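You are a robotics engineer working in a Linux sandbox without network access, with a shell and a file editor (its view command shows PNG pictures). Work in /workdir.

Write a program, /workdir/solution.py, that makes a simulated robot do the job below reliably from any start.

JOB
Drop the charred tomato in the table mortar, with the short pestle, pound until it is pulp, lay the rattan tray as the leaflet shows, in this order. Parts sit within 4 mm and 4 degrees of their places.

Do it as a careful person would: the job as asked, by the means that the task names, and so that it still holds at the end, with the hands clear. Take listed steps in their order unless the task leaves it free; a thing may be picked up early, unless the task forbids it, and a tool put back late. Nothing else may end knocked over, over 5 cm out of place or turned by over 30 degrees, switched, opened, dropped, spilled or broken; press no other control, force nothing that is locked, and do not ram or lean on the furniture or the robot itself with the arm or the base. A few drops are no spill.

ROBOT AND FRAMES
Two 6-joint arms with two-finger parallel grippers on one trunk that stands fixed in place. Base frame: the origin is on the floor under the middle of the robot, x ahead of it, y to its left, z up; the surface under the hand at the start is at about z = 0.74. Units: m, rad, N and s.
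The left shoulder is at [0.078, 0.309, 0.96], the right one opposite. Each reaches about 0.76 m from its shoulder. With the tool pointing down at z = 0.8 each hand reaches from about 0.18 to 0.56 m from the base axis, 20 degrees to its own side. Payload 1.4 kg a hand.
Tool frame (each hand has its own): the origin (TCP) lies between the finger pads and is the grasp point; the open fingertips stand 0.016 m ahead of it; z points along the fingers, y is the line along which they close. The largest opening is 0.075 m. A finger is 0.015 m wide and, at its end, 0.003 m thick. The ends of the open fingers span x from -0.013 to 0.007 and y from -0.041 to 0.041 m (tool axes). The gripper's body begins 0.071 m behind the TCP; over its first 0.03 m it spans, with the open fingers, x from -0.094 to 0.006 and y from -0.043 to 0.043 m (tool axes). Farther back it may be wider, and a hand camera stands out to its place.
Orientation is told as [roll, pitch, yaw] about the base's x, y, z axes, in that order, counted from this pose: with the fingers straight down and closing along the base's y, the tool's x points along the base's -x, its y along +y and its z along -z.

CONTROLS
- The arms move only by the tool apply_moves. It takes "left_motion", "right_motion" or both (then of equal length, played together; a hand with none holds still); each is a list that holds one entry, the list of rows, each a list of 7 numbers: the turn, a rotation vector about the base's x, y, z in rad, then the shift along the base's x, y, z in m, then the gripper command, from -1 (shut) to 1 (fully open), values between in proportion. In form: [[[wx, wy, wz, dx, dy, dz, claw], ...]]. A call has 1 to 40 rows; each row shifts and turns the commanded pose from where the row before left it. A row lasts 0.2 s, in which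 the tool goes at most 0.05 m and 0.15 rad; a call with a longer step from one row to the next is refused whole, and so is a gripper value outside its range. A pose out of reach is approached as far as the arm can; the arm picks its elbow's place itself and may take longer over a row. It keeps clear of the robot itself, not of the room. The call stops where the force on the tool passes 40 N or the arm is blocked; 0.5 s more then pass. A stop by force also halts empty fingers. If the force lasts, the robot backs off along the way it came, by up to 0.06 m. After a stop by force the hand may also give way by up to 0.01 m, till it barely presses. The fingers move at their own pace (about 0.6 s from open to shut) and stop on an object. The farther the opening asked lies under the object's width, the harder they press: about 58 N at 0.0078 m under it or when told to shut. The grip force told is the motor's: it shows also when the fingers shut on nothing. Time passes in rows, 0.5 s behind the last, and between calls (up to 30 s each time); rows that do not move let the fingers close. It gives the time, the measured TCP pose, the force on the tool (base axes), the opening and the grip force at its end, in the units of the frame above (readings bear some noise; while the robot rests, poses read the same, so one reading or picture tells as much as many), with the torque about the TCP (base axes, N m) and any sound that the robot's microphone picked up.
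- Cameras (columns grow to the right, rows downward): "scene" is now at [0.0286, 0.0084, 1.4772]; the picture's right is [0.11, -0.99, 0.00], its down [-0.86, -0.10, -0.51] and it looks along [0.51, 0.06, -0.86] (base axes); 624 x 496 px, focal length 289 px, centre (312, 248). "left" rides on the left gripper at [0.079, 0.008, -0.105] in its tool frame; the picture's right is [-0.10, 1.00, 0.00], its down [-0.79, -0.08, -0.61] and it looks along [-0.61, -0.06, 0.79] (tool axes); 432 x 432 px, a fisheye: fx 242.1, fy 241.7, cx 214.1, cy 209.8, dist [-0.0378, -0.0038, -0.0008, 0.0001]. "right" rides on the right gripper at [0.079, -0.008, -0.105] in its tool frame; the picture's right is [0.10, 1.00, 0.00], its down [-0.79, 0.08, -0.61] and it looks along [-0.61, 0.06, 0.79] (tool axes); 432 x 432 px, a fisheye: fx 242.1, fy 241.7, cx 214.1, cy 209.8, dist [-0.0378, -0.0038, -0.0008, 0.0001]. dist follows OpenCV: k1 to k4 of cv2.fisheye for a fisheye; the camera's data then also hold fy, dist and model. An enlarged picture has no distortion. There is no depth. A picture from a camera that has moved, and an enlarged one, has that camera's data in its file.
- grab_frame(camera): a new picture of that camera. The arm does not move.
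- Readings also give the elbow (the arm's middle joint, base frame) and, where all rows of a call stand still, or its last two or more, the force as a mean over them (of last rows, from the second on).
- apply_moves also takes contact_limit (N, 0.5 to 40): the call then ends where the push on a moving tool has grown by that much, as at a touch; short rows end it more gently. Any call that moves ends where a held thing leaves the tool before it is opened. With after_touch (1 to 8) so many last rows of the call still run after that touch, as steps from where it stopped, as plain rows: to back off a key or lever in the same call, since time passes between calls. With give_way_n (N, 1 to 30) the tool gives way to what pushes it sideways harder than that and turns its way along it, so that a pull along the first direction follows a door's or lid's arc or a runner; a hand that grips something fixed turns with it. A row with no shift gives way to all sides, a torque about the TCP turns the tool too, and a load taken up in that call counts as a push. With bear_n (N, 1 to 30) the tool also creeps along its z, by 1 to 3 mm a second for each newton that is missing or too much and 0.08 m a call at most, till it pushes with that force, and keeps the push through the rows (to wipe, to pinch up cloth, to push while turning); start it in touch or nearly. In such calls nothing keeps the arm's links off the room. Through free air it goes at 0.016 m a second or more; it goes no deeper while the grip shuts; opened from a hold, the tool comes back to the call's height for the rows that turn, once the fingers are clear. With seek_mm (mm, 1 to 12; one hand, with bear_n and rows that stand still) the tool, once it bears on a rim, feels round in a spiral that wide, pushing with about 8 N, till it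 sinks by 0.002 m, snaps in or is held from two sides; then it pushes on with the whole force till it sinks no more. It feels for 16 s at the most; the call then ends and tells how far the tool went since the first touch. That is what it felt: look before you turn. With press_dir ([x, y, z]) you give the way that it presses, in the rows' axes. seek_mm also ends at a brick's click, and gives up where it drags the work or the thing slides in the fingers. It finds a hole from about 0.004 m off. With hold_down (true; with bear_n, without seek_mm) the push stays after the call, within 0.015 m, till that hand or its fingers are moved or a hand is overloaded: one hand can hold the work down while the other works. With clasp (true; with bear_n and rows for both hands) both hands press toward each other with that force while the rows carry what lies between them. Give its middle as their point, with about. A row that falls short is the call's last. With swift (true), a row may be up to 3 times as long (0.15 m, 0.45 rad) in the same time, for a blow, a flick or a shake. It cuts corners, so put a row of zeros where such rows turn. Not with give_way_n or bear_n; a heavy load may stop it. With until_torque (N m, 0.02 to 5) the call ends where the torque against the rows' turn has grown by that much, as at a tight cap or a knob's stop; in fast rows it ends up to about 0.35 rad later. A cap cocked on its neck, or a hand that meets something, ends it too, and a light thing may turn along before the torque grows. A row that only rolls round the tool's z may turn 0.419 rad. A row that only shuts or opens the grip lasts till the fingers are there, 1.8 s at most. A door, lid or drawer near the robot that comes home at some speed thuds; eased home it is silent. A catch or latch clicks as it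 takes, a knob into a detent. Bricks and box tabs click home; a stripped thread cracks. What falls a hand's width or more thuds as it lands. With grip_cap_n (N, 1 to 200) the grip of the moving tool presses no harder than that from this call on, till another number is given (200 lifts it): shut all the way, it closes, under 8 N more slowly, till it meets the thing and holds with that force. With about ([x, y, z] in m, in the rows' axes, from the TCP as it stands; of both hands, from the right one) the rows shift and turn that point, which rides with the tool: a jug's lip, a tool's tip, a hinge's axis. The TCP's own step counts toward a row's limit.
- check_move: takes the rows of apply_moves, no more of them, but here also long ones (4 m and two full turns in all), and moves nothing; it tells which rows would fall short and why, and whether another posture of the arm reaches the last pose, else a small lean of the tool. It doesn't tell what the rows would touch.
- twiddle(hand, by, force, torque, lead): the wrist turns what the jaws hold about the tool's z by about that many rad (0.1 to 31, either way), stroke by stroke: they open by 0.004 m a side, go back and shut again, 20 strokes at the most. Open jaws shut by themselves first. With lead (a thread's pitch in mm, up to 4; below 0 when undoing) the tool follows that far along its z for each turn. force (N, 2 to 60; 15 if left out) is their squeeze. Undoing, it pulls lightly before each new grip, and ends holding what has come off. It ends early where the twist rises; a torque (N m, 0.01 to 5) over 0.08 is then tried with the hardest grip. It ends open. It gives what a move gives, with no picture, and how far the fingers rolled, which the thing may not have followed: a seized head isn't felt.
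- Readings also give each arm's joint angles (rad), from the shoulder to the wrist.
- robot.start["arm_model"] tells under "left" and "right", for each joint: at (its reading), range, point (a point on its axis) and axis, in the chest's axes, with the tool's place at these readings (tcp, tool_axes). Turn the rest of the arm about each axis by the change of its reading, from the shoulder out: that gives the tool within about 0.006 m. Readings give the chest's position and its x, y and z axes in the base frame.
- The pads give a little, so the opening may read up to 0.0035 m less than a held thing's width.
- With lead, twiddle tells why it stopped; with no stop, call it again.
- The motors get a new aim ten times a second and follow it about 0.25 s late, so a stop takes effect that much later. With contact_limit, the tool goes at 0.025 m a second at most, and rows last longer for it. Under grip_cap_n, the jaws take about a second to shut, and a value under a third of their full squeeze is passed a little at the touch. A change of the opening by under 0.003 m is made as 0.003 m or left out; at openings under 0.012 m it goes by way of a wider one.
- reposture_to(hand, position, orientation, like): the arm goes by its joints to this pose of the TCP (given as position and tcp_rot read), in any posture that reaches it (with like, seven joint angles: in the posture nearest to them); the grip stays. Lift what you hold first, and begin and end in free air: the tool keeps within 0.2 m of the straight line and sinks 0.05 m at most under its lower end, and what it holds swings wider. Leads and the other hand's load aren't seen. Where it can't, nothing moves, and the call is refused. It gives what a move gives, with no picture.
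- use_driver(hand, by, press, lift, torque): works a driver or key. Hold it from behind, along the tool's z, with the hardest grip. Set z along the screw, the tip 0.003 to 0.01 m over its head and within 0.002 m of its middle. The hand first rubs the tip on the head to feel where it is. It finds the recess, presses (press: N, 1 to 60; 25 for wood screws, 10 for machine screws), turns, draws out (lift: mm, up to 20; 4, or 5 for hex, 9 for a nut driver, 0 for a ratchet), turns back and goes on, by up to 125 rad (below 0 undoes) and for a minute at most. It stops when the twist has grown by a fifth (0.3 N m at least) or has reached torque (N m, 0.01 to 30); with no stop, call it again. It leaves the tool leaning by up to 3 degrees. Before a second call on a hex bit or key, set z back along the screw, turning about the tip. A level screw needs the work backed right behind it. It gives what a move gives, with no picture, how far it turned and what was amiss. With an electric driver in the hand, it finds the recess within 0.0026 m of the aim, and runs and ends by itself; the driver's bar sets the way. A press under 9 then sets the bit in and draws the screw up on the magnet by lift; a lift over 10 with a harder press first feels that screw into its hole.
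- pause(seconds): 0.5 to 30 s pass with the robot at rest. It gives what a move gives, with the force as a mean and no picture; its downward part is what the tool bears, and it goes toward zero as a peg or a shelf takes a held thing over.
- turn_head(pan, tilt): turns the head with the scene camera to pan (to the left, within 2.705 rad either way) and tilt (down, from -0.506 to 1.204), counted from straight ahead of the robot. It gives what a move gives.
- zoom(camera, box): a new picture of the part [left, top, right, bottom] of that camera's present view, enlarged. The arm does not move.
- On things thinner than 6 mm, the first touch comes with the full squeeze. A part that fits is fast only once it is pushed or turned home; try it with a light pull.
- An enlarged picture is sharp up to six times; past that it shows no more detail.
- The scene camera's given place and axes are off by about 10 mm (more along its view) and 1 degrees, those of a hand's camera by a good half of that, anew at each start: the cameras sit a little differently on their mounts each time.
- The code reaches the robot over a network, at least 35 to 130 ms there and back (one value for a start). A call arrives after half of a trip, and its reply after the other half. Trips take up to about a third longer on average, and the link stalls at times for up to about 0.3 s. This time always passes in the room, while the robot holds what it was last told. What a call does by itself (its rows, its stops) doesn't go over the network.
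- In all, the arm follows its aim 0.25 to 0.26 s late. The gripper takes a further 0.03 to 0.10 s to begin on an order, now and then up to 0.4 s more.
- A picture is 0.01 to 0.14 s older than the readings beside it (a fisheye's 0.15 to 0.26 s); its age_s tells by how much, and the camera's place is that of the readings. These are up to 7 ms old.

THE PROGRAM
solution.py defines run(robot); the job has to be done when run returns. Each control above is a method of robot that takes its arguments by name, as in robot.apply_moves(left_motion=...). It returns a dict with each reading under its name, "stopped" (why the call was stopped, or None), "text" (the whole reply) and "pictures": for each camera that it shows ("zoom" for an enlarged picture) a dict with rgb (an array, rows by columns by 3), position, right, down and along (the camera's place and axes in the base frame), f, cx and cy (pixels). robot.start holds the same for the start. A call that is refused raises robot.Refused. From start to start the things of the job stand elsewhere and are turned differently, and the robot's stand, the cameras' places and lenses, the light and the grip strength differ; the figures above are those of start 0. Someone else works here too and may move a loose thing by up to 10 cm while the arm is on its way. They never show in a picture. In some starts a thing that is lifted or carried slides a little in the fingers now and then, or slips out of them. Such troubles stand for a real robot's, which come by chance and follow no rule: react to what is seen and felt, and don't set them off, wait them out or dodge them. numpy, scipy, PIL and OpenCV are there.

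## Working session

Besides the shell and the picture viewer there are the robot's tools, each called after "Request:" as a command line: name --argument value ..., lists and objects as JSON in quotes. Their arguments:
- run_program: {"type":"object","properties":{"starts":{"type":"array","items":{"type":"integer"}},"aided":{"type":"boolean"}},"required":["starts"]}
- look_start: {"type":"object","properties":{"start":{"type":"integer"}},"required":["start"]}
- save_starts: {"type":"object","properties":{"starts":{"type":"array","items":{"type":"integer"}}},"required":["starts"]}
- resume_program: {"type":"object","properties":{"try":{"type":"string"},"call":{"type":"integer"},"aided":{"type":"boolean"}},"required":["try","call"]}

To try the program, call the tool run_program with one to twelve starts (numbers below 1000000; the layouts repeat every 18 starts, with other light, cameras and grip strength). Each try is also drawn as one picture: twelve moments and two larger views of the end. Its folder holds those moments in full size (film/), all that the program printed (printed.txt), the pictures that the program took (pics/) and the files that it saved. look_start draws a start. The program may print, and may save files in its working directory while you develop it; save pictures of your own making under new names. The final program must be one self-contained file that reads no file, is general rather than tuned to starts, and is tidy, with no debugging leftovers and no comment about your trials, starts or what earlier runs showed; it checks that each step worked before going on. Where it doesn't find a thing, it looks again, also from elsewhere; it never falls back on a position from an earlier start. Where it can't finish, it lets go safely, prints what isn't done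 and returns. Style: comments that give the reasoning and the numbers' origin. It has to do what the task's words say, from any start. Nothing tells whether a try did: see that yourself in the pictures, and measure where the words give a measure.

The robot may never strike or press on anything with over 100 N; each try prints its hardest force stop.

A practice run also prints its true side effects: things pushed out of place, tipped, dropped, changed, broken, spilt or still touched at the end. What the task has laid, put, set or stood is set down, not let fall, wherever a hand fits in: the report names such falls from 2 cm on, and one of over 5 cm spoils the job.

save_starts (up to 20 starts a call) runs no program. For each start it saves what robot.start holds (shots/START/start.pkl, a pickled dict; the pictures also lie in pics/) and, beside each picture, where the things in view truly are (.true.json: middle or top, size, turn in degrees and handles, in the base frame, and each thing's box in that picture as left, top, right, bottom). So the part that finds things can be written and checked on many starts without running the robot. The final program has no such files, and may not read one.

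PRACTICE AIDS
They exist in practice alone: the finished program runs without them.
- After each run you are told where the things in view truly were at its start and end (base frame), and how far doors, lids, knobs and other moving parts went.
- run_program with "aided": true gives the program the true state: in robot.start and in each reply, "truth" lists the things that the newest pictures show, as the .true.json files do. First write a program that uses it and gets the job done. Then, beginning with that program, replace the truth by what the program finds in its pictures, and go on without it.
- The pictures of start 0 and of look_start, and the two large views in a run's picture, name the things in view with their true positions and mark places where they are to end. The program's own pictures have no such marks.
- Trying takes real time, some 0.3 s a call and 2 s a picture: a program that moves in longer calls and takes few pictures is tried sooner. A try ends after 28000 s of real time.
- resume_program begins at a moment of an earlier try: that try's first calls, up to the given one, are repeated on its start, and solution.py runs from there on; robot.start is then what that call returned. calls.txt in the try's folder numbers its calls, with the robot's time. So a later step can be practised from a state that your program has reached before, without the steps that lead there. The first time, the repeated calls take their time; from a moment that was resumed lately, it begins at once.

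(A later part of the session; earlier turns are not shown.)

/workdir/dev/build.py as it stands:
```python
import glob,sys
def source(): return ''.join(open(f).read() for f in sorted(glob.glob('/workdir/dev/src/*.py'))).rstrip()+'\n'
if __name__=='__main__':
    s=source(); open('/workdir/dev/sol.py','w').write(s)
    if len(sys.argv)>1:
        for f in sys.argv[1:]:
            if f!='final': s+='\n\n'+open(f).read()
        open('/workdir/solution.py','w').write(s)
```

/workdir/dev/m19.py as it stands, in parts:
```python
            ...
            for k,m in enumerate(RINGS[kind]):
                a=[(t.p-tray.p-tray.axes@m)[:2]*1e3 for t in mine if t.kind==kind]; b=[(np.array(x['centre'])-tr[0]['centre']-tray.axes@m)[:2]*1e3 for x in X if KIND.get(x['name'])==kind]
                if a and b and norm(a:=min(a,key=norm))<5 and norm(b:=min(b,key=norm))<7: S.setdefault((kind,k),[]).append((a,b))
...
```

```bash
cd /workdir/dev; sed -i "s/S={}$/S={}; F=frame(R)/; s/(np.array(x\['centre'\])-tr\[0\]\['centre'\]-tray.axes@m)/(F(x['centre'])-F(tr[0]['centre'])-tray.axes@m)/" m19.py; OMP_NUM_THREADS=1 python m19.py 019 021 022 023
```

```text
021_start101 basket 0 [-1.93 -0.2  -2.02 -0.13] [-2.71 -0.75 -3.01 -1.14]
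021_start54 basket 2 [-1.96 -1.54 -2.61 -0.7 ] [-2.32 -1.28 -2.62 -1.7 ]
022_start51 aubergine 2 [2.08 2.11 2.8  3.  ] [2.17 2.15 2.8  3.  ]
022_start65 basket 2 [-0.44 -0.01 -0.56 -0.1 ] [-0.97  0.29 -2.54  1.92]
022_start83 basket 2 [0.   0.79 0.6  0.84] [-0.02  0.87 -1.42  2.8 ]
023_start1001 basket 2 [-1.65  1.28 -1.64  1.94] [-1.73  1.68 -2.65  1.95]
023_start78 basket 0 [-2.08  0.05 -1.89 -0.13] [-2.92  0.72 -2.91  0.86]
mortar 36 [-0.15  0.26] [0.5  0.42] [1.07 1.09 1.1  1.1  1.16] true [-0.3   1.56] [3.16 3.61 3.61 4.   4.12 4.12 4.12 4.24]
basket 107 [-0.46  0.33] [0.76 0.64] [2.26 2.39 2.39 2.65 3.67] true [-0.3  -0.27] [2.62 2.95 3.03 3.13 3.14 3.18 3.22 3.29]
aubergine 108 [0.29 0.19] [0.47 0.42] [1.28 1.41 1.46 1.54 1.61] true [-0.15  0.4 ] [2.26 2.32 2.32 2.37 2.6  2.65 2.77 4.1 ]
```

```bash
cd /workdir/dev; cat src/00_head.py src/10_kin.py; sed -n 1,83p src/20_shapes.py; sed -n 127,140p src/20_shapes.py; cat src/30_view.py
```

```text
"""Pound the tomato in the mortar, then lay the rattan tray as the leaflet shows.

Every part is a solid of revolution of known size, so it is found by fitting its outline to
a picture.  The scene camera stands still and defines the frame in which the parts are kept.
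The arms' readings are off by more than the 4 mm asked for, so each hand camera is located
against the tray's weave and the parts' outlines.  That calibrates the arm, and it guides the
last millimetres of every pick and every placing.  After each step the scene camera checks
the table again, and the next step is chosen from what it shows.

Lengths are in metres and angles in radians unless a table says millimetres.
"""
from contextlib import suppress

import cv2
import numpy as np
from scipy.optimize import least_squares

MM = 0.001
UP = np.array([0.0, 0.0, 1.0])


class Setback(Exception):
    """A step went wrong in a way that another look and another attempt may mend."""


# ---------------------------------------------------------------------------------------------
# Rotations and the arms' kinematics.  These work on stacks of poses as well as on single ones.
# ---------------------------------------------------------------------------------------------

def norm(v):
    return np.linalg.norm(v, axis=-1)


def unit(v):
    return v / np.maximum(norm(v)[..., None], 1e-12)


def rot(vector):
    return cv2.Rodrigues(np.array(vector, float))[0]


def rotvec(matrix):
    return cv2.Rodrigues(np.array(matrix, float))[0][:, 0]


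def turn(axis, angle):
    """Rotation about the axis 'x', 'y' or 'z'."""
    k = "xyz".index(axis)
    i, j = (k + 1) % 3, (k + 2) % 3
    m = np.zeros(np.shape(angle) + (3, 3))
    m[..., k, k] = 1
    m[..., i, i] = m[..., j, j] = np.cos(angle)
    m[..., j, i] = np.sin(angle)
    m[..., i, j] = -np.sin(angle)
    return m


def apply(matrix, vector):
    return (matrix @ np.asarray(vector, float)[..., None])[..., 0]


def heading(angle):
    return apply(turn("z", angle), [1, 0, 0])


def lattice(*axes):
    """All combinations of the values, one to a row."""
    return np.stack(np.meshgrid(*axes, indexing="ij"), -1).reshape(-1, len(axes))


# Links and joint ranges are those of the robot's arm_model.  The joints are counted here as
# yaw, shoulder, elbow, wrist pitch, wrist roll and spin.
SIDE = {"left": 1.0, "right": -1.0}
DOWN = np.diag([-1.0, 1.0, -1.0])
AXES = "zyyyxz"
LINKS = np.array([[0, 0, 0], [0.02, 0, 0], [0, 0, 0.264], [0.245, 0, 0.06], [0, 0, -0.074],
                  [0, 0, 0]])
WRIST, CAMERA = np.array([[-0.044, 0, -0.1663], [0.088, 0, -0.117]])  # in the tool frame
UPPER_ARM, FOREARM = norm(LINKS[2]), norm(LINKS[3])
STRAIGHT_ELBOW = -np.arctan2(LINKS[3, 0], LINKS[3, 2])
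# The elbow is kept 0.37 rad from straight, where the tool stops following its readings, and
# the wrist pitch 0.15 rad from its upper stop.
JOINT_MIN = np.array([-2.58, -1.536, STRAIGHT_ELBOW + 0.37, -3.107, -1.536, -2.059])
JOINT_MAX = np.array([2.58, 2.059, 1.483, -0.185, 1.536, 2.059])


def shoulder(hand):
    return np.array([0.06, 0.3 * SIDE[hand], 0.96])


def tool_axes(azimuth, tilt, roll=0.0):
    """The tool leaning by tilt, fingertips toward azimuth; with no roll the jaws close level."""
    return turn("z", azimuth) @ turn("x", roll) @ turn("y", -tilt) @ DOWN


def forward(hand, q):
    """The tool's position and axes, and the joints' positions."""
    p, axes, points = shoulder(hand) + 0 * q[..., :3], np.eye(3), []
    for j, name in enumerate(AXES):
        p = p + apply(axes, LINKS[j])
        axes = axes @ turn(name, q[..., j])
        points.append(p)
    axes = axes @ DOWN
    return p - apply(axes, WRIST), axes, np.stack(points, -2)


def inverse(hand, p, axes):
    """Joint angles with the elbow up.  Out of reach the elbow comes out straight."""
    w = p + apply(axes, WRIST) - shoulder(hand)
    yaw = np.arctan2(w[..., 1], w[..., 0])
    m = turn("z", -yaw) @ axes @ DOWN
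    roll = -np.arcsin(np.clip(m[..., 1, 2], -1, 1))
    pitch = np.arctan2(m[..., 0, 2], m[..., 2, 2])
    spin = np.arctan2(m[..., 1, 0], m[..., 1, 1])
    out = norm(w[..., :2]) - LINKS[1, 0] - LINKS[4, 2] * np.sin(pitch)
    up = w[..., 2] - LINKS[4, 2] * np.cos(pitch)
    span = np.hypot(out, up)

    def corner(a, b, opposite):
        return np.arccos(np.clip((a * a + b * b - opposite ** 2) / (2 * a * b), -1, 1))

    lift = np.arctan2(out, up) - corner(UPPER_ARM, span, FOREARM)
    elbow = STRAIGHT_ELBOW + np.pi - corner(UPPER_ARM, FOREARM, span)
    return np.stack([yaw, lift, elbow, pitch - lift - elbow, roll, spin], -1)


def joint_room(q):
    """How far a posture is from a joint's limit, or from one that the robot refuses.

    By check_move it refuses those that bring the hand camera to the plate under the shoulders
    or to the shoulder's column.  A millimetre from there counts as 0.005 rad.
    """
    p, axes = forward("left", q)[:2]
    camera = p + apply(axes, CAMERA) - shoulder("left")
    plate = np.maximum(camera[..., 0] - 0.12, camera[..., 2] + 0.075)
    body = np.minimum(plate, norm(camera[..., :2]) - 0.085)
    return np.minimum(np.minimum(q - JOINT_MIN, JOINT_MAX - q).min(-1), 5 * body)


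def gravity_torque(hand, q):
    """Torque on the three pitch joints.  Rough link masses do: the give per N m is fitted."""
    p, axes, joints = forward(hand, q)
    centres = [(joints[..., j, :] + joints[..., j + 1, :]) / 2 for j in (1, 2, 3)]
    centres.append(p + apply(axes, [-0.04, 0, -0.1]))
    weights = 9.8 * np.array([1.3, 0.9, 0.8, 0.7])
    outward = heading(q[..., 0])
    torque = np.zeros_like(q)
    for j in (1, 2, 3):
        for centre, weight in zip(centres[j - 1:], weights[j - 1:]):
            torque[..., j] += weight * ((centre - joints[..., j, :]) * outward).sum(-1)
    return torque


# ---------------------------------------------------------------------------------------------
# The parts
# ---------------------------------------------------------------------------------------------

class Shape:
    """A solid of revolution.

    profile: (radius, height) in mm, from the foot's middle outward, up and back to the axis.
    creases: corners of the profile that show as a line even where they are no silhouette.
    faint: corners that do not show, since the same material lies behind them.
    """
    CELL, FIELD = 0.5 * MM, 0.09    # grain of the distance table, and its reach round the solid

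    def __init__(self, profile, creases=(), faint=(), step=2.5 * MM):
        self.profile = v = np.array(profile, float) * MM
        self.radius, self.height = v.max(0)
        self.step = step
        self.sides = d = np.diff(v, axis=0)
        self.normals = unit(np.column_stack([d[:, 1], -d[:, 0]]))
        self.convex = np.r_[False, d[:-1, 0] * d[1:, 1] > d[:-1, 1] * d[1:, 0]]
        self.convex[list(faint)] = False
        self.creased = np.isin(np.arange(len(d)), creases)
        # An outline is made of arcs of the corners' circles and of lines along the sides.
        self.arcs = np.array([(i, a) for i in range(1, len(d)) for a in np.linspace(
            0, 2 * np.pi, max(8, int(2 * np.pi * v[i, 0] / step)), endpoint=False)])
        counts = np.maximum(1, norm(d) / step).astype(int)
        self.lines = np.array([(i, (k + 0.5) / n) for i, n in enumerate(counts)
                               for k in range(n) if self.normals[i, 0] > 1e-6])
        size = (np.array([self.height + 2 * self.FIELD, self.radius + self.FIELD]) / self.CELL)
        solid = np.zeros(size.astype(int), np.uint8)
        cv2.fillPoly(solid, [np.round((v + [0, self.FIELD]) / self.CELL).astype(np.int32)], 1)
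        self.table = self.CELL * (cv2.distanceTransform(1 - solid, cv2.DIST_L2, 5)
                                  - cv2.distanceTransform(solid, cv2.DIST_L2, 5))

    def outline(self, eye):
        """Points of the outline seen from eye, with their tangents and outward normals."""
        v, d, n = self.profile, self.sides, self.normals
        away = norm(eye[:2])
        i, angle = self.arcs[:, 0].astype(int), self.arcs[:, 1]
        below, above = (n[j, 0] * (away * np.cos(angle) - v[i, 0])
                        + n[j, 1] * (eye[2] - v[i, 1]) > 0 for j in (i - 1, i))
        shown = ((below != above) & self.convex[i]) | (below & above & self.creased[i])
        i, angle = i[shown], angle[shown]
        j, along = self.lines[:, 0].astype(int), self.lines[:, 1:]
        grazing = (v[j, 0] - n[j, 1] * (eye[2] - v[j, 1]) / n[j, 0]) / max(away, 1e-6)
        shown = np.tile(np.flatnonzero(abs(grazing) < 1), 2)
        j, along = j[shown], along[shown]
        sides = np.arccos(grazing[shown]) * np.repeat([1, -1], len(shown) // 2)
        spun = turn("z", np.r_[angle, sides] + np.arctan2(eye[1], eye[0]))
        points = np.insert(np.vstack([v[i], v[j] + along * d[j]]), 1, 0, axis=1)
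        normals = np.insert(np.vstack([n[i - 1] + n[i], n[j]]), 1, 0, axis=1)
        tangents = np.vstack([np.tile([0, 1, 0], (len(i), 1)), np.insert(d[j], 1, 0, axis=1)])
        return apply(spun, points), apply(spun, unit(tangents)), apply(spun, normals)

    def hit(self, eye, rays):
        """How far each ray goes till it meets one of the profile's cones; inf if it misses."""
        start = self.profile[:-1]
        rise = np.where(abs(self.sides[:, 1]) < 1e-5, 1e-5, self.sides[:, 1])
        slope = self.sides[:, 0] / rise
        radius, growth = start[:, 0] + slope * (eye[2] - start[:, 1]), rays[:, 2:] * slope
        a = (rays[:, :2] ** 2).sum(1)[:, None] - growth ** 2 + 1e-15
        b = (rays[:, :2] @ eye[:2])[:, None] - radius * growth
        square = b * b - a * (eye[:2] @ eye[:2] - radius ** 2)
        way = (np.sqrt(np.maximum(square, 0)) * [[[-1]], [[1]]] - b) / a
        along = (eye[2] + way * rays[:, 2:] - start[:, 1]) / rise
        met = (square > 0) & (along >= 0) & (along <= 1) & (way > 0)
        return np.where(met, way, np.inf).min((0, 2))

    def distance(self, points):
        rows = ((points[..., 2] + self.FIELD) / self.CELL + 0.5).astype(int)
        columns = (np.hypot(points[..., 0], points[..., 1]) / self.CELL + 0.5).astype(int)
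        return self.table[rows.clip(0, len(self.table) - 1),
                          columns.clip(0, self.table.shape[1] - 1)]

    def skin(self, count):
        """Points spread evenly over the surface, along a golden-angle spiral."""
        v = self.profile
        area = np.r_[0, np.cumsum(norm(self.sides) * (v[:-1, 0] + v[1:, 0]))]
        at = (np.arange(count) + 0.5) / count * area[-1]
        radius, height = (np.interp(at, area, v[:, k])[:, None] for k in (0, 1))
        return radius * heading(2.4 * np.arange(count)) + height * UP


    "mat": ((-0.75, 0.13), (-0.34, 0.38)),
}
TABLE = 0.740           # as the task gives it; the scene camera's height is fitted to this
MAT_FLOOR = 5 * MM      # the green serving trays' floor over the table
TRAY_FLOOR = 68.5 * MM  # the rattan tray's floor over its foot
# What goes into or onto what, and the height of its foot over that vessel's foot.
SEATS = {"tomato": ("mortar", 18 * MM), "pestle": ("cup", 0.0), "mortar": ("tray", TRAY_FLOOR),
         "aubergine": ("tray", TRAY_FLOOR), "basket": ("tray", TRAY_FLOOR),
         "rice ball": ("basket", 12 * MM), "lid": ("basket", 41.5 * MM)}
# The middles of the cane rings on the tray's floor, as measured in its picture.
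RINGS = {"mortar": np.zeros((1, 3)), "basket": 0.113 * heading(np.radians([0, 120, 240])),
         "aubergine": 0.118 * heading(np.radians([60, 180, 300]))}


# ---------------------------------------------------------------------------------------------
# Pictures
# ---------------------------------------------------------------------------------------------

def blur(image, width):
    return cv2.GaussianBlur(image, (0, 0), width)


def tones(rgb):
    """Log brightness, log red/green and log green/blue: shade changes only the first."""
    level = np.log(blur(rgb.astype(np.float32), 0.7) + 10)
    return np.dstack([level.mean(2), -np.diff(level, axis=2)])


def colour_cast(rgb):
    """A camera's cast.  Walls, floor, table and robot are grey, so it is the commonest hue."""
    hues = tones(rgb)[rgb.max(2) > 40][:, 1:]
    cast = np.median(hues, axis=0)
    for width in (0.2, 0.1, 0.05):
        cast = np.average(hues, axis=0, weights=(norm(hues - cast) < width) + 1e-9)
    return np.r_[0, cast].astype(np.float32)


def hue_gap(tone, kind):
    """How far the tones lie outside the material's hues."""
    low, high = np.float32(HUES[kind])
    return norm(tone[..., 1:] - tone[..., 1:].clip(low, high))


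def sample(image, pixels):
    """The image between its pixels.  OpenCV takes the places as a table of limited width."""
    flat = pixels.reshape(-1, 2).astype(np.float32)
    table = np.pad(flat, ((0, 512 - len(flat) % 512), (0, 0))).reshape(-1, 512, 2)
    values = cv2.remap(image, table, None, cv2.INTER_LINEAR, borderMode=cv2.BORDER_REPLICATE)
    channels = image.shape[2:]
    return values.reshape(-1, *channels)[:len(flat)].reshape(pixels.shape[:-1] + channels)


class View:
    """A picture with its camera's lens, position p and axes."""

    def __init__(self, picture, cast):
        self.rgb = picture["rgb"].astype(np.float32)
        self.tones = tones(self.rgb) - cast
        self.p = np.array(picture["position"], float)
        self.axes = rot(rotvec(np.column_stack([picture[k] for k in ("right", "down", "along")])))
        self.focal = np.array([picture["f"], picture.get("fy", picture["f"])])
        self.centre = np.array([picture["cx"], picture["cy"]]) - 0.5  # given from a pixel's edge
        self.fisheye = picture.get("dist")
        # The part of the picture that shows the room: no border, no black corners, no gripper.
        self.open = np.zeros(self.rgb.shape[:2], np.uint8)
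        self.open[5:-5, 5:-5] = 1
        if self.fisheye is not None:
            rows, columns = np.indices(self.open.shape)
            self.open[norm((np.dstack([columns, rows]) - self.centre) / self.focal) > 0.93] = 0

    def bend(self, angle):
        return angle * np.polyval([*self.fisheye[::-1], 1], angle * angle)

    def project(self, points):
        q = (points - self.p) @ self.axes
        if self.fisheye is None:
            return q[..., :2] / np.maximum(q[..., 2:], 1e-3) * self.focal + self.centre
        angle = np.minimum(np.arctan2(norm(q[..., :2]), q[..., 2]), 1.7)
        return unit(q[..., :2]) * self.bend(angle)[..., None] * self.focal + self.centre

    def rays(self, pixels):
        m = (pixels - self.centre) / self.focal
        if self.fisheye is not None:
            angle = bent = norm(m)
            for _ in range(6):
                angle = angle + bent - self.bend(angle)
            m = unit(m) * np.tan(np.clip(angle, 0, 1.5))[..., None]
        return unit(np.insert(m, 2, 1, axis=-1)) @ self.axes.T

    def on_level(self, pixels, z):
        rays = self.rays(pixels)
        return self.p + rays * (z - self.p[2]) / np.minimum(rays[..., 2:], -1e-3)

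    def shows(self, pixels):
        return sample(self.open, pixels) > 0

    def slopes(self, points):
        """How the pixels move with the points: one 2 x 3 matrix each."""
        shifted = self.project(points[:, None] + 1e-5 * np.eye(3))
        return (shifted - self.project(points)[:, None]).transpose(0, 2, 1) / 1e-5
```

```bash
cd /workdir/dev; sed -n 140,240p src/40_fit.py; cat src/50_table.py src/60_gripper.py
```

```text
            thing.axes = rot(change[3:]) @ thing.axes
    return np.linalg.inv(information)[:6, :6]


def likely_places(view, kind, feet, others=(), axes=np.eye(3), count=6):
    """Of the candidate foot positions, those where colour and edges best suggest such a thing."""
    shape = SHAPES[kind]
    matching = (hue_gap(view.tones, kind) == 0) * view.open
    feet = feet[view.shows(view.project(feet + axes[:, 2] * shape.height / 2))]
    skin = shape.skin(12)
    skin = (skin + 0.25 * (UP * shape.height / 2 - skin)) @ axes.T
    colour = sample(matching, view.project(feet[:, None] + skin)).mean(1)
    feet, colour = feet[colour > 0.3], colour[colour > 0.3]
    for other in others:
        apart = other.distance(feet[:, None] + skin).min(1) > -MM
        feet, colour = feet[apart], colour[apart]
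    smooth = blur(view.tones * EDGE_WEIGHTS, 1.5)
    score = np.zeros(len(feet))
    # An outline hardly changes within 6 cm, so one serves for all candidates in such a cell.
    cells = np.floor(feet[:, :2] / 0.06) @ [1, 1000]
    for cell in np.unique(cells):
        group = np.flatnonzero(cells == cell)
        thing = Thing(kind, feet[group].mean(0), axes)
        points, _, normals = visible_outline(view, thing)
        every = len(points) // 50 + 1
        points, normals = points[::every], normals[::every]
        pixels = view.project(feet[group, None] + points - thing.p)
        contrast = norm(sample(smooth, pixels - 2 * normals) - sample(smooth, pixels + 2 * normals))
        score[group] = np.minimum(contrast, 0.5).sum(1) / max(len(normals), 20) * colour[group]
    places = []
    while len(places) < count and score.max(initial=0) > 0:
        places.append(feet[score.argmax()])
        score[norm(feet - places[-1]) < 0.6 * shape.radius] = 0
    return places


def candidates(view, kind, feet, others=(), pose_doubt=STANDING, axes=np.eye(3), count=5):
    """Things of this kind fitted at the likeliest of the feet.  Most of them won't be real."""
    things = [Thing(kind, p, axes) for p in likely_places(view, kind, feet, others, axes, count)]
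    for thing in things:
        fit([view], {thing: pose_doubt}, others)
    return things


class Weave:
    """The rattan tray's floor seen from above: a pattern in which a camera can place itself."""
    GRAIN, PATCH, HALF = 0.7 * MM, 14, 300  # a pixel; half a patch and half the map in pixels

    def __init__(self, view, tray, things):
        across = np.arange(-self.HALF, self.HALF) * self.GRAIN
        self.tray = tray
        self.grid = lattice(across, across, [TRAY_FLOOR]).reshape(len(across), -1, 3)
        self.pattern, self.mask = self.flatten(view, things)
        spots = lattice(*[np.arange(-200, 201, 20)] * 2)
        self.spots = spots[norm(spots) * self.GRAIN < 0.148] + self.HALF

    def flatten(self, view, things):
        """The floor as a map, and where it shows.  Only fine detail is kept, which shade spares."""
        floor = self.tray.p + self.grid @ self.tray.axes.T
        pixels, coarse = view.project(floor), floor[2::5, 2::5] - view.p
        way = first_hit(things, view.p, unit(coarse).reshape(-1, 3)).reshape(len(coarse), -1)
        free = np.float32(way > norm(coarse) - MM).repeat(5, 0).repeat(5, 1)
        mask = cv2.erode(free * view.shows(pixels), np.ones((5, 5)))
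        grey = np.log(sample(view.rgb[..., :2].mean(2), pixels) + 10)
        shade = blur(grey * mask, 4) / (blur(mask, 4) + 1e-6)
        return (blur(grey, 0.9) - shade).clip(-0.2, 0.2) * mask, mask

    def marks(self, view, things, reach):
        """Points of the floor and their pixels, looked for within reach; None if too few."""
        reach, half = int(reach / self.GRAIN), self.PATCH
        pattern, mask = self.flatten(view, things)
        sums = ((pattern, self.pattern), (pattern ** 2, self.mask), (mask, self.pattern ** 2),
                (mask, self.mask))
        enough, pairs = 0.4 * (2 * half + 1) ** 2, []

        def window(image, spot, size):
            return image[spot[0] - size:spot[0] + size + 1, spot[1] - size:spot[1] + size + 1]

        for spot in self.spots:
            if (window(mask, spot, half) * window(self.mask, spot, half)).sum() < enough:
                continue
            product, here, there, shared = (
                cv2.matchTemplate(window(a, spot, half + reach), window(b, spot, half),
                                  cv2.TM_CCORR) for a, b in sums)
            match = product / np.sqrt(abs(here * there) + 1e-6) * np.minimum(1, shared / enough)
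            i, j = np.unravel_index(match.argmax(), match.shape)
            if match[i, j] > 0.55 and 0 < min(i, j) and max(i, j) < 2 * reach:
                peak = [k + (a - c) / (2 * (a - 2 * b + c) - 1e-9) for k, (a, b, c) in
                        ((i, match[i - 1:i + 2, j]), (j, match[i, j - 1:j + 2]))]
                point = self.grid[tuple(spot)]
                pairs.append((point, point + np.r_[np.subtract(peak, reach), 0] * self.GRAIN))
        if len(pairs) < 8:
            return None
        points, found = self.tray.p + np.array(pairs).transpose(1, 0, 2) @ self.tray.axes.T
        # The weave nearly repeats, so only matches that agree on one plane are kept.
        agree = np.ravel(cv2.findHomography(points[:, :2], found[:, :2], cv2.RANSAC, MM)[1]) == 1
        return (points[agree], view.project(found[agree])) if agree.sum() >= 8 else None


# ---------------------------------------------------------------------------------------------
# The table as the scene camera sees it
# ---------------------------------------------------------------------------------------------

# What there is to find.  Tall things come first, so that what they hide is allowed for.
STOCK = {"mortar": 1, "cup": 1, "pestle": 1, "basket": 3, "lid": 3, "rice ball": 3,
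         "tomato": 1, "aubergine": 3}
ROUND = ("tomato", "aubergine", "rice ball")    # their outlines tell nothing of a lean
PERCHED = np.radians(3.5)


class Table:
    def __init__(self, robot):
        self.robot = robot
        self.cast = colour_cast(robot.start["pictures"]["scene"]["rgb"])
        self.camera = View(robot.start["pictures"]["scene"], self.cast)
        self.things, self.mats, self.stock = [], [], dict(STOCK)
        self.tray, self.weave, self.lost = Thing("tray", [0, 0, TABLE]), None, []
        self.trusted = False    # whether nothing has been amiss since the last review

    def all(self, kind):
        return [t for t in self.things if t.kind == kind]

    def picture(self, middle=None, radius=None):
        """The whole view, or an enlargement of a ball round middle, with the fitted camera pose."""
        if middle is None:
            picture = self.robot.grab_frame(camera="scene")["pictures"]["scene"]
        else:
            depth = (middle - self.camera.p) @ self.camera.axes[:, 2]
            half = radius * self.camera.focal[0] / depth
            limit = np.array(self.camera.open.shape[::-1]) - half
            centre = self.camera.project(middle).clip(half, limit)
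            box = np.r_[centre - half, centre + half].tolist()
            picture = self.robot.zoom(camera="scene", box=box)["pictures"]["zoom"]
        view = View(picture, self.cast)
        view.p, view.axes = self.camera.p, self.camera.axes
        return view

    def places(self, kind):
        """Where things of this kind belong: the farthest first, lest one be in another's way."""
        vessel, height = SEATS[kind]
        offsets = RINGS.get(kind, [np.zeros(3)])
        places = [Place(t, offset + height * UP) for t in self.all(vessel) for offset in offsets]
        return sorted(places, key=lambda place: -place.p[0])

    def inside_mats(self, points):
        """How far within a mat's edge the points lie."""
        return np.max([np.full(points.shape[:-1], -1.0)]
                      + [depth_within(mat, points) for mat in self.mats], axis=0)

    def ground(self, points):
        """The points dropped onto the table, a mat or the tray."""
        z = TABLE + MAT_FLOOR * (self.inside_mats(points) > 0)
        on_tray = norm(points[..., :2] - self.tray.p[:2]) < self.tray.shape.radius - 0.012
        return np.insert(points[..., :2], 2, np.where(on_tray, TABLE + TRAY_FLOOR, z), axis=-1)

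    def find_tray(self):
        """Finds the tray and the mats in the whole view, and returns an enlargement of the tray."""
        feet = lattice(np.arange(0.2, 0.8, 0.008), np.arange(-0.4, 0.4, 0.008), [TABLE])
        for _ in range(3):
            whole = self.picture()
            found = candidates(whole, "tray", feet, pose_doubt=doubt(0.03, 0.03))
            tray = max(found, key=lambda t: likeness(whole, t), default=None)
            if found and likeness(whole, tray) > 0.45:
                break
        else:
            raise Setback("the rattan tray is not to be seen")
        self.tray.p = whole.on_level(whole.project(tray.p), TABLE)
        green = (hue_gap(whole.tones, "mat") == 0).astype(np.uint8)
        green = cv2.morphologyEx(green, cv2.MORPH_CLOSE, np.ones((3, 3), np.uint8))
        self.mats = []
        for contour in cv2.findContours(green, cv2.RETR_EXTERNAL, cv2.CHAIN_APPROX_NONE)[0]:
            edge = whole.on_level(contour[:, 0], TABLE + 1.5 * MAT_FLOOR)
            box = cv2.minAreaRect(edge[:, :2].astype(np.float32))
            if min(box[1]) > 0.18 and norm(box[0] - tray.p[:2]) < 0.55:
                self.mats.append(cv2.convexHull(cv2.boxPoints(box))[:, 0].astype(float))
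        return self.tray_picture()

    def read_tray(self, view):
        """Takes the weave, and the tray's turn from its rings, which are redder than the floor."""
        def redness(yaw):
            return sample(red, view.project(self.tray.p + rings @ turn("z", -yaw))).mean()

        circle = heading(np.linspace(0, 2 * np.pi, 60, endpoint=False))
        rings = np.vstack([RINGS[kind][:, None] + (SHAPES[kind].radius + 4.5 * MM) * circle
                           for kind in ("basket", "aubergine")]) + (TRAY_FLOOR + 3 * MM) * UP
        red = blur(view.tones[..., 1].clip(0.28, 0.42), 1.5)
        rough = max(np.radians(np.arange(-60, 60)), key=redness)
        self.tray.axes = turn("z", max(rough + np.radians(np.arange(-1, 1, 0.1)), key=redness))
        self.weave = Weave(view, self.tray, self.things)

    def footing(self, kind, points):
        """The points dropped to where such a thing would stand, in its vessel if need be."""
        feet = self.ground(points)
        for place in self.places(kind) if kind in SEATS else ():
            feet[norm((feet - place.p)[..., :2]) < 0.015, 2] = place.p[2]
        return feet

    def feet(self, view, kind):
        """Where in this view a thing of this kind could stand, on a 4 mm grid."""
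        feet = self.tray.p + lattice(np.arange(-0.35, 0.3, 0.004), np.arange(-0.7, 0.7, 0.004), [0])
        return self.footing(kind, feet[view.shows(view.project(feet + 0.03 * UP))])

    def missing(self):
        return [kind for kind, count in self.stock.items() if len(self.all(kind)) < count]

    def search(self, views):
        for kind in self.missing():
            found = [(view, thing) for view in views
                     for thing in candidates(view, kind, self.feet(view, kind), self.things)]
            while found and kind in self.missing():
                view, best = max(found, key=lambda pair: likeness(*pair, self.things))
                if likeness(view, best, self.things) < 0.6:
                    break
                self.enter(best)
                found = [(v, t) for v, t in found if norm(t.p - best.p) > 1.5 * t.shape.radius]

    def enter(self, found):
        """Lists a thing.  If one like it was lost, it is that one, which plans may refer to."""
        thing = min((t for t in self.lost if t.kind == found.kind),
                    key=lambda t: norm(t.p - found.p), default=found)
        thing.p, thing.axes = found.p, found.axes
        self.things.append(thing)
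        self.lost = [t for t in self.lost if t is not thing]

    def lose(self, thing):
        self.things.remove(thing)
        self.lost.append(thing)

    def tray_picture(self):
        return self.picture(self.tray.p + 0.085 * UP, 0.18)

    def mat_pictures(self):
        return [self.picture(np.r_[mat.mean(0), TABLE + 0.03], 0.19) for mat in self.mats]

    def survey(self):
        """The first look: finds everything, and the scene camera's own errors.

        The parts are of known size and stand level, so what they seem to lean or float is the
        camera's error.  The tray tells it roughly, all parts together finely.
        """
        views, self.things = [self.find_tray()], [self.tray]
        for reaches in ((12, 6, 3, 2), (2, 2)):
            fit(views, {t: STANDING for t in self.things if t.kind != "tomato"}, reaches=reaches,
                camera=(self.tray.p, doubt(1e-6, 0.02, 0.02)))
            self.camera.p, self.camera.axes = views[0].p, views[0].axes
            if len(views) == 1:
                views = [self.find_tray()] + self.mat_pictures()
                fit(views[:1], {self.tray: STANDING})
                self.search(views[1:])
        self.read_tray(views[0])

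    def track_tray(self):
        """Follows the tray by its weave, or else finds it anew, and gives its picture."""
        tray, view = self.tray, self.tray_picture()
        marks = self.weave.marks(view, self.things, 8 * MM)
        if marks is None or len(marks[0]) < 25:
            view = self.find_tray()
            fit([view], {tray: STANDING}, self.things)
            self.read_tray(view)
            return view
        was, now = marks[0], view.on_level(marks[1], tray.p[2] + TRAY_FLOOR)
        a, b = was - was.mean(0), now - now.mean(0)
        twist = turn("z", np.arctan2(np.cross(a, b)[:, 2].sum(), (a * b).sum()))
        tray.p, tray.axes = now.mean(0) + twist @ (tray.p - was.mean(0)), twist @ tray.axes
        return view

    def redness(self, mortar):
        """How bright in red the darkest quarter of the mortar's contents is."""
        view = self.picture(mortar.middle, 0.15)
        points = lattice(*[np.arange(-0.026, 0.027, 0.002)] * 2, [0.035])
        points = mortar.p + points[norm(points[:, :2]) < 0.026]
        seen = mortar.hit(view.p, unit(points - view.p)) > norm(points - view.p)
        return np.percentile(sample(view.rgb[..., 0], view.project(points[seen])), 25)

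    def measure(self, view, thing):
        """Corrects a thing's pose.  False if it is no longer there."""
        others = [t for t in self.things if t is not thing]
        shown, whole = (len(visible_outline(view, thing, hiding)[0]) for hiding in (others, ()))
        if shown < 15 or any(t.kind == "lid" and norm((t.p - thing.p)[:2]) < 0.015 for t in others):
            return True
        seen = Thing(thing.kind, self.footing(thing.kind, thing.middle))
        fit([view], {seen: doubt(3 * MM, 0.01 * MM)}, others, (8, 5, 3, 2))
        # A part that has caught on a ring or a rim leans by 5 degrees or more, whereas one that
        # stands flat never seems to lean by more than 3.
        if thing.kind not in ROUND:
            leaning = seen.copy()
            fit([view], {leaning: doubt(3 * MM, 3 * MM, 0.1)}, others, (8, 5, 3, 2))
            if (leaning.lean > PERCHED
                    and support(view, leaning, others) > support(view, seen, others) + 0.1):
                seen = leaning
                seen.p = view.on_level(view.project(seen.p), self.footing(seen.kind, seen.p)[2]
                                       + seen.shape.profile[1, 0] * np.sin(seen.lean))
        if likeness(view, seen, others) > 0.45:
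            thing.p, thing.axes = seen.p, seen.axes
            return True
        return shown < 0.7 * whole and cover(view, thing, others) > 0.5

    def review(self, held=()):
        """Measures every part again, and looks for those that are no longer where they were."""
        views = [self.track_tray()] + self.mat_pictures()
        for thing in [t for t in self.things[1:] if t not in held]:
            view = max(views, key=lambda v: len(visible_outline(v, thing)[0]))
            if not view.shows(view.project(thing.middle)):
                view = self.picture(thing.middle, 0.15)
                views.append(view)
            if not self.measure(view, thing):
                self.lose(thing)
        self.search(views)
        for side in (1, -1):
            if self.missing():
                self.search([self.picture(self.tray.p + [-0.03, 0.35 * side, 0], 0.3)])
        self.trusted = True


def depth_within(polygon, points):
    """How far the points lie inside a convex polygon whose corners run anticlockwise."""
    inward = unit(np.roll(polygon, -1, 0) - polygon)[:, ::-1] * [-1, 1]
    return (points[..., :2] @ inward.T - (polygon * inward).sum(1)).min(-1)


# ---------------------------------------------------------------------------------------------
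# The gripper, in the tool frame: from its stated sizes and its outline in the hand camera.
# Tables are in mm, and a finger's y counts from its pad outward.
# ---------------------------------------------------------------------------------------------

FULL_OPENING = 0.075
FINGER_SKYLINE = MM * np.array([(-55.7, 2.5, -40), (-7.4, -0.7, 13.1), (4.2, 0.1, 16.7),
                                (6.3, 3.0, 15.2), (4.8, 3.4, 7.9), (6, 13.7, -30)])
FINGER_HULL = MM * np.array([(7, 0, 14), (7, 4, 14), (2, 0, 17), (2, 4, 17), (-7, 0, 14),
                             (-55, 0, -38), (-80, 0, -72), (7, 0, -72), (7, 21, -72),
                             (3, 19, -35), (-30, 30, -50), (-30, 32, -72), (-10, 32, -90)])
PALM = MM * np.array([-50, 0, -35])  # the camera sees only the gripper's body below this point


def gripper_spheres(opening):
    """Spheres that fill the gripper: centres, radii, and the room that each should be given."""
    spheres = []
    for z in (14.5, 10, 5, 0, -6, -13, -21, -30, -42, -58):
        radius = np.interp(z, [-45, -30, 8, 16], [22, 13.7, 3.4, 3]) / 2
        back = np.interp(z, [-71, -40, 13], [-85, -56, -7.4])
        y = opening / MM / 2 + radius
        spheres += [(x, side * y, z, radius, 2 + radius / 3) for side in (1, -1)
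                    for x in np.linspace(back + radius, 6 - radius, 4)]
    spheres += [(x, y, -87, 18, 7) for x in (-78, -44, -10) for y in (-32, 0, 32)]    # palm
    spheres += [(-44, 0, -125, 34, 7), (-44, 0, -170, 45, 7)]                         # motor, wrist
    spheres += [(15, 0, -135, 15, 7), (50, 0, -128, 15, 7), (88, 0, -117, 25, 7)]     # camera
    spheres = np.array(spheres) * MM
    return spheres[:, :3], spheres[:, 3], spheres[:, 4]


def gaps(points, things):
    """How far each point is from the table and the things."""
    gap = points[..., 2] - TABLE - MAT_FLOOR
    flat = points.reshape(-1, 3)
    low, high = flat.min(0), flat.max(0)
    for solid in (solid for thing in things for solid in thing.solids()):
        if norm(solid.middle - solid.middle.clip(low, high)) < solid.size + 0.06:
            gap = np.minimum(gap, solid.distance(points))
    return gap


def carried_along(points, p, axes):
    """Points of the tool frame at each of the tool's poses."""
    return p[..., None, :] + points @ np.swapaxes(axes, -1, -2)


def mask_gripper(view, opening):
    """Strikes the gripper from a view that is posed in the tool frame."""
    for side in (1, -1):
        corners = (FINGER_HULL + [0, opening / 2, 0]) * [1, side, 1]
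        hull = cv2.convexHull(np.round(view.project(corners)).astype(np.int32))
        cv2.fillPoly(view.open, [hull], 0)
        cv2.polylines(view.open, [hull], True, 0, 9)
    view.open[int(view.project(PALM)[1]):] = 0


def mask_rings(view, tray):
    """Strikes the tray's rings from a view: they can pass for the edge of a part held over them."""
    circle = heading(np.linspace(0, 2 * np.pi, 60))
    for ring in tray.solids()[1:]:
        for radius, height in ring.shape.profile[1:-1]:
            pixels = view.project(ring.p + radius * circle + height * UP)
            cv2.polylines(view.open, [np.round(pixels).astype(np.int32)], True, 0, 5)


def find_mount(views, opening):
    """Where the camera sits on the tool, from the dark fingers' edges in its pictures.

    The views are posed at the nominal mount.  Their mean blurs away what is behind the fingers.
    """
    view = views[0]
    light = blur(np.mean([v.rgb.max(2) for v in views], 0), 0.6)
    along = np.r_[np.linspace(0.05, 0.95, 14), 1.5, 2.4, 2.5, 2.6, 3.5, np.linspace(4.05, 4.95, 14)]
    sides = np.diff(FINGER_SKYLINE, axis=0)[along.astype(int)]
    points = FINGER_SKYLINE[along.astype(int)] + sides * (along % 1)[:, None] + [0, opening / 2, 0]
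    points = np.vstack([points, points * [1, -1, 1]])
    sides = np.vstack([sides, sides * [-1, 1, -1]])
    normals = unit(view.project(points + 1e-3 * sides) - view.project(points))[:, ::-1] * [1, -1]

    # First a search over three times the mount's stated error, then a fit to the edges found.
    slope = np.dstack(np.gradient(blur(np.log(light + 10), 1.5))[::-1])
    shifts = MM * lattice(*[np.arange(-16, 17)] * 2, np.arange(-33, 34, 3)) @ view.axes.T
    rise = (sample(slope, view.project(points - shifts[:, None])) * normals).sum(2)
    start, axes = view.p, view.axes
    spread = np.array([0.006, 0.006, 0.006, 0.007, 0.007, 0.007])

    def pixels(change):
        view.p, view.axes = start + change[:3], rot(change[3:]) @ axes
        return view.project(points)

    def misfit(change, edges):
        off = ((pixels(change) - edges) * normals).sum(1) / 0.3
        return np.r_[np.sign(off) * np.sqrt(2 * np.log1p(off ** 2 / 2)), change / spread]

    change = np.r_[shifts[rise.clip(-0.02, 0.06).sum(1).argmax()], 0, 0, 0]
    for reach in (5, 3, 2):
        steps, at = np.arange(-reach - 1, reach + 1.01, 0.25), pixels(change)
        levels = sample(light, at[:, None] + normals[:, None] * steps[:, None])
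        jump, steps = levels[:, 8:] - levels[:, :-8], steps[4:-4]
        best = steps[(jump / (levels[:, :-8] + 10)).argmax(1)]
        weight = np.maximum(jump, 0) ** 3 * (abs(steps - best[:, None]) < 1.6) + 1e-9
        edges = at + normals * (weight @ steps / weight.sum(1))[:, None]
        change = least_squares(misfit, change, x_scale=spread, args=(edges,)).x
    pixels(change)
    return view.p, view.axes
```

```bash
cd /workdir/dev; python tidy.py; python build.py final; OMP_NUM_THREADS=1 python smoke.py 2 2>&1 | tail -5; cp -r src src_v11; cp ../solution.py final_v11.py; md5sum ../solution.py; awk 'length>100' ../solution.py; grep -n "def leeway" -A16 ../solution.py
```

```text
Counter()
smoke end 252 calls 507 s; real 59
ab3fd962643c64e57b5c377145e7b772  ../solution.py
1806:    def leeway(self, thing):
1807-        """How far off its place a part is left alone.
1808-
1809-        The scene camera errs by 0.5 mm, and seldom by 1.4 mm, so at first that much is taken off
1810-        the tolerance.  It widens with each setting, as one more would hardly do better, and once
1811-        the step is passed.  Parts without a ring are centred by their vessels or lie too deep in
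1812-        them to be taken again, and a filled basket has no room for a finger.
1813-        """
1814-        filled = any(norm((t.p - thing.p)[:2]) < NEARBY for t in self.table.all("rice ball"))
1815-        if thing.kind not in RINGS or filled:
1816-            return NEARBY
1817-        if thing.kind in self.passed:
1818-            return TOLERANCE + 0.8 * MM
1819-        return TOLERANCE - 1.4 * MM + 0.5 * MM * (self.settings.get(thing, 1) - 1)
1820-
1821-    def done(self, step, allowed=None):
1822-        if step == "pulp" or (step == "tomato" and self.whole_tomato):
```

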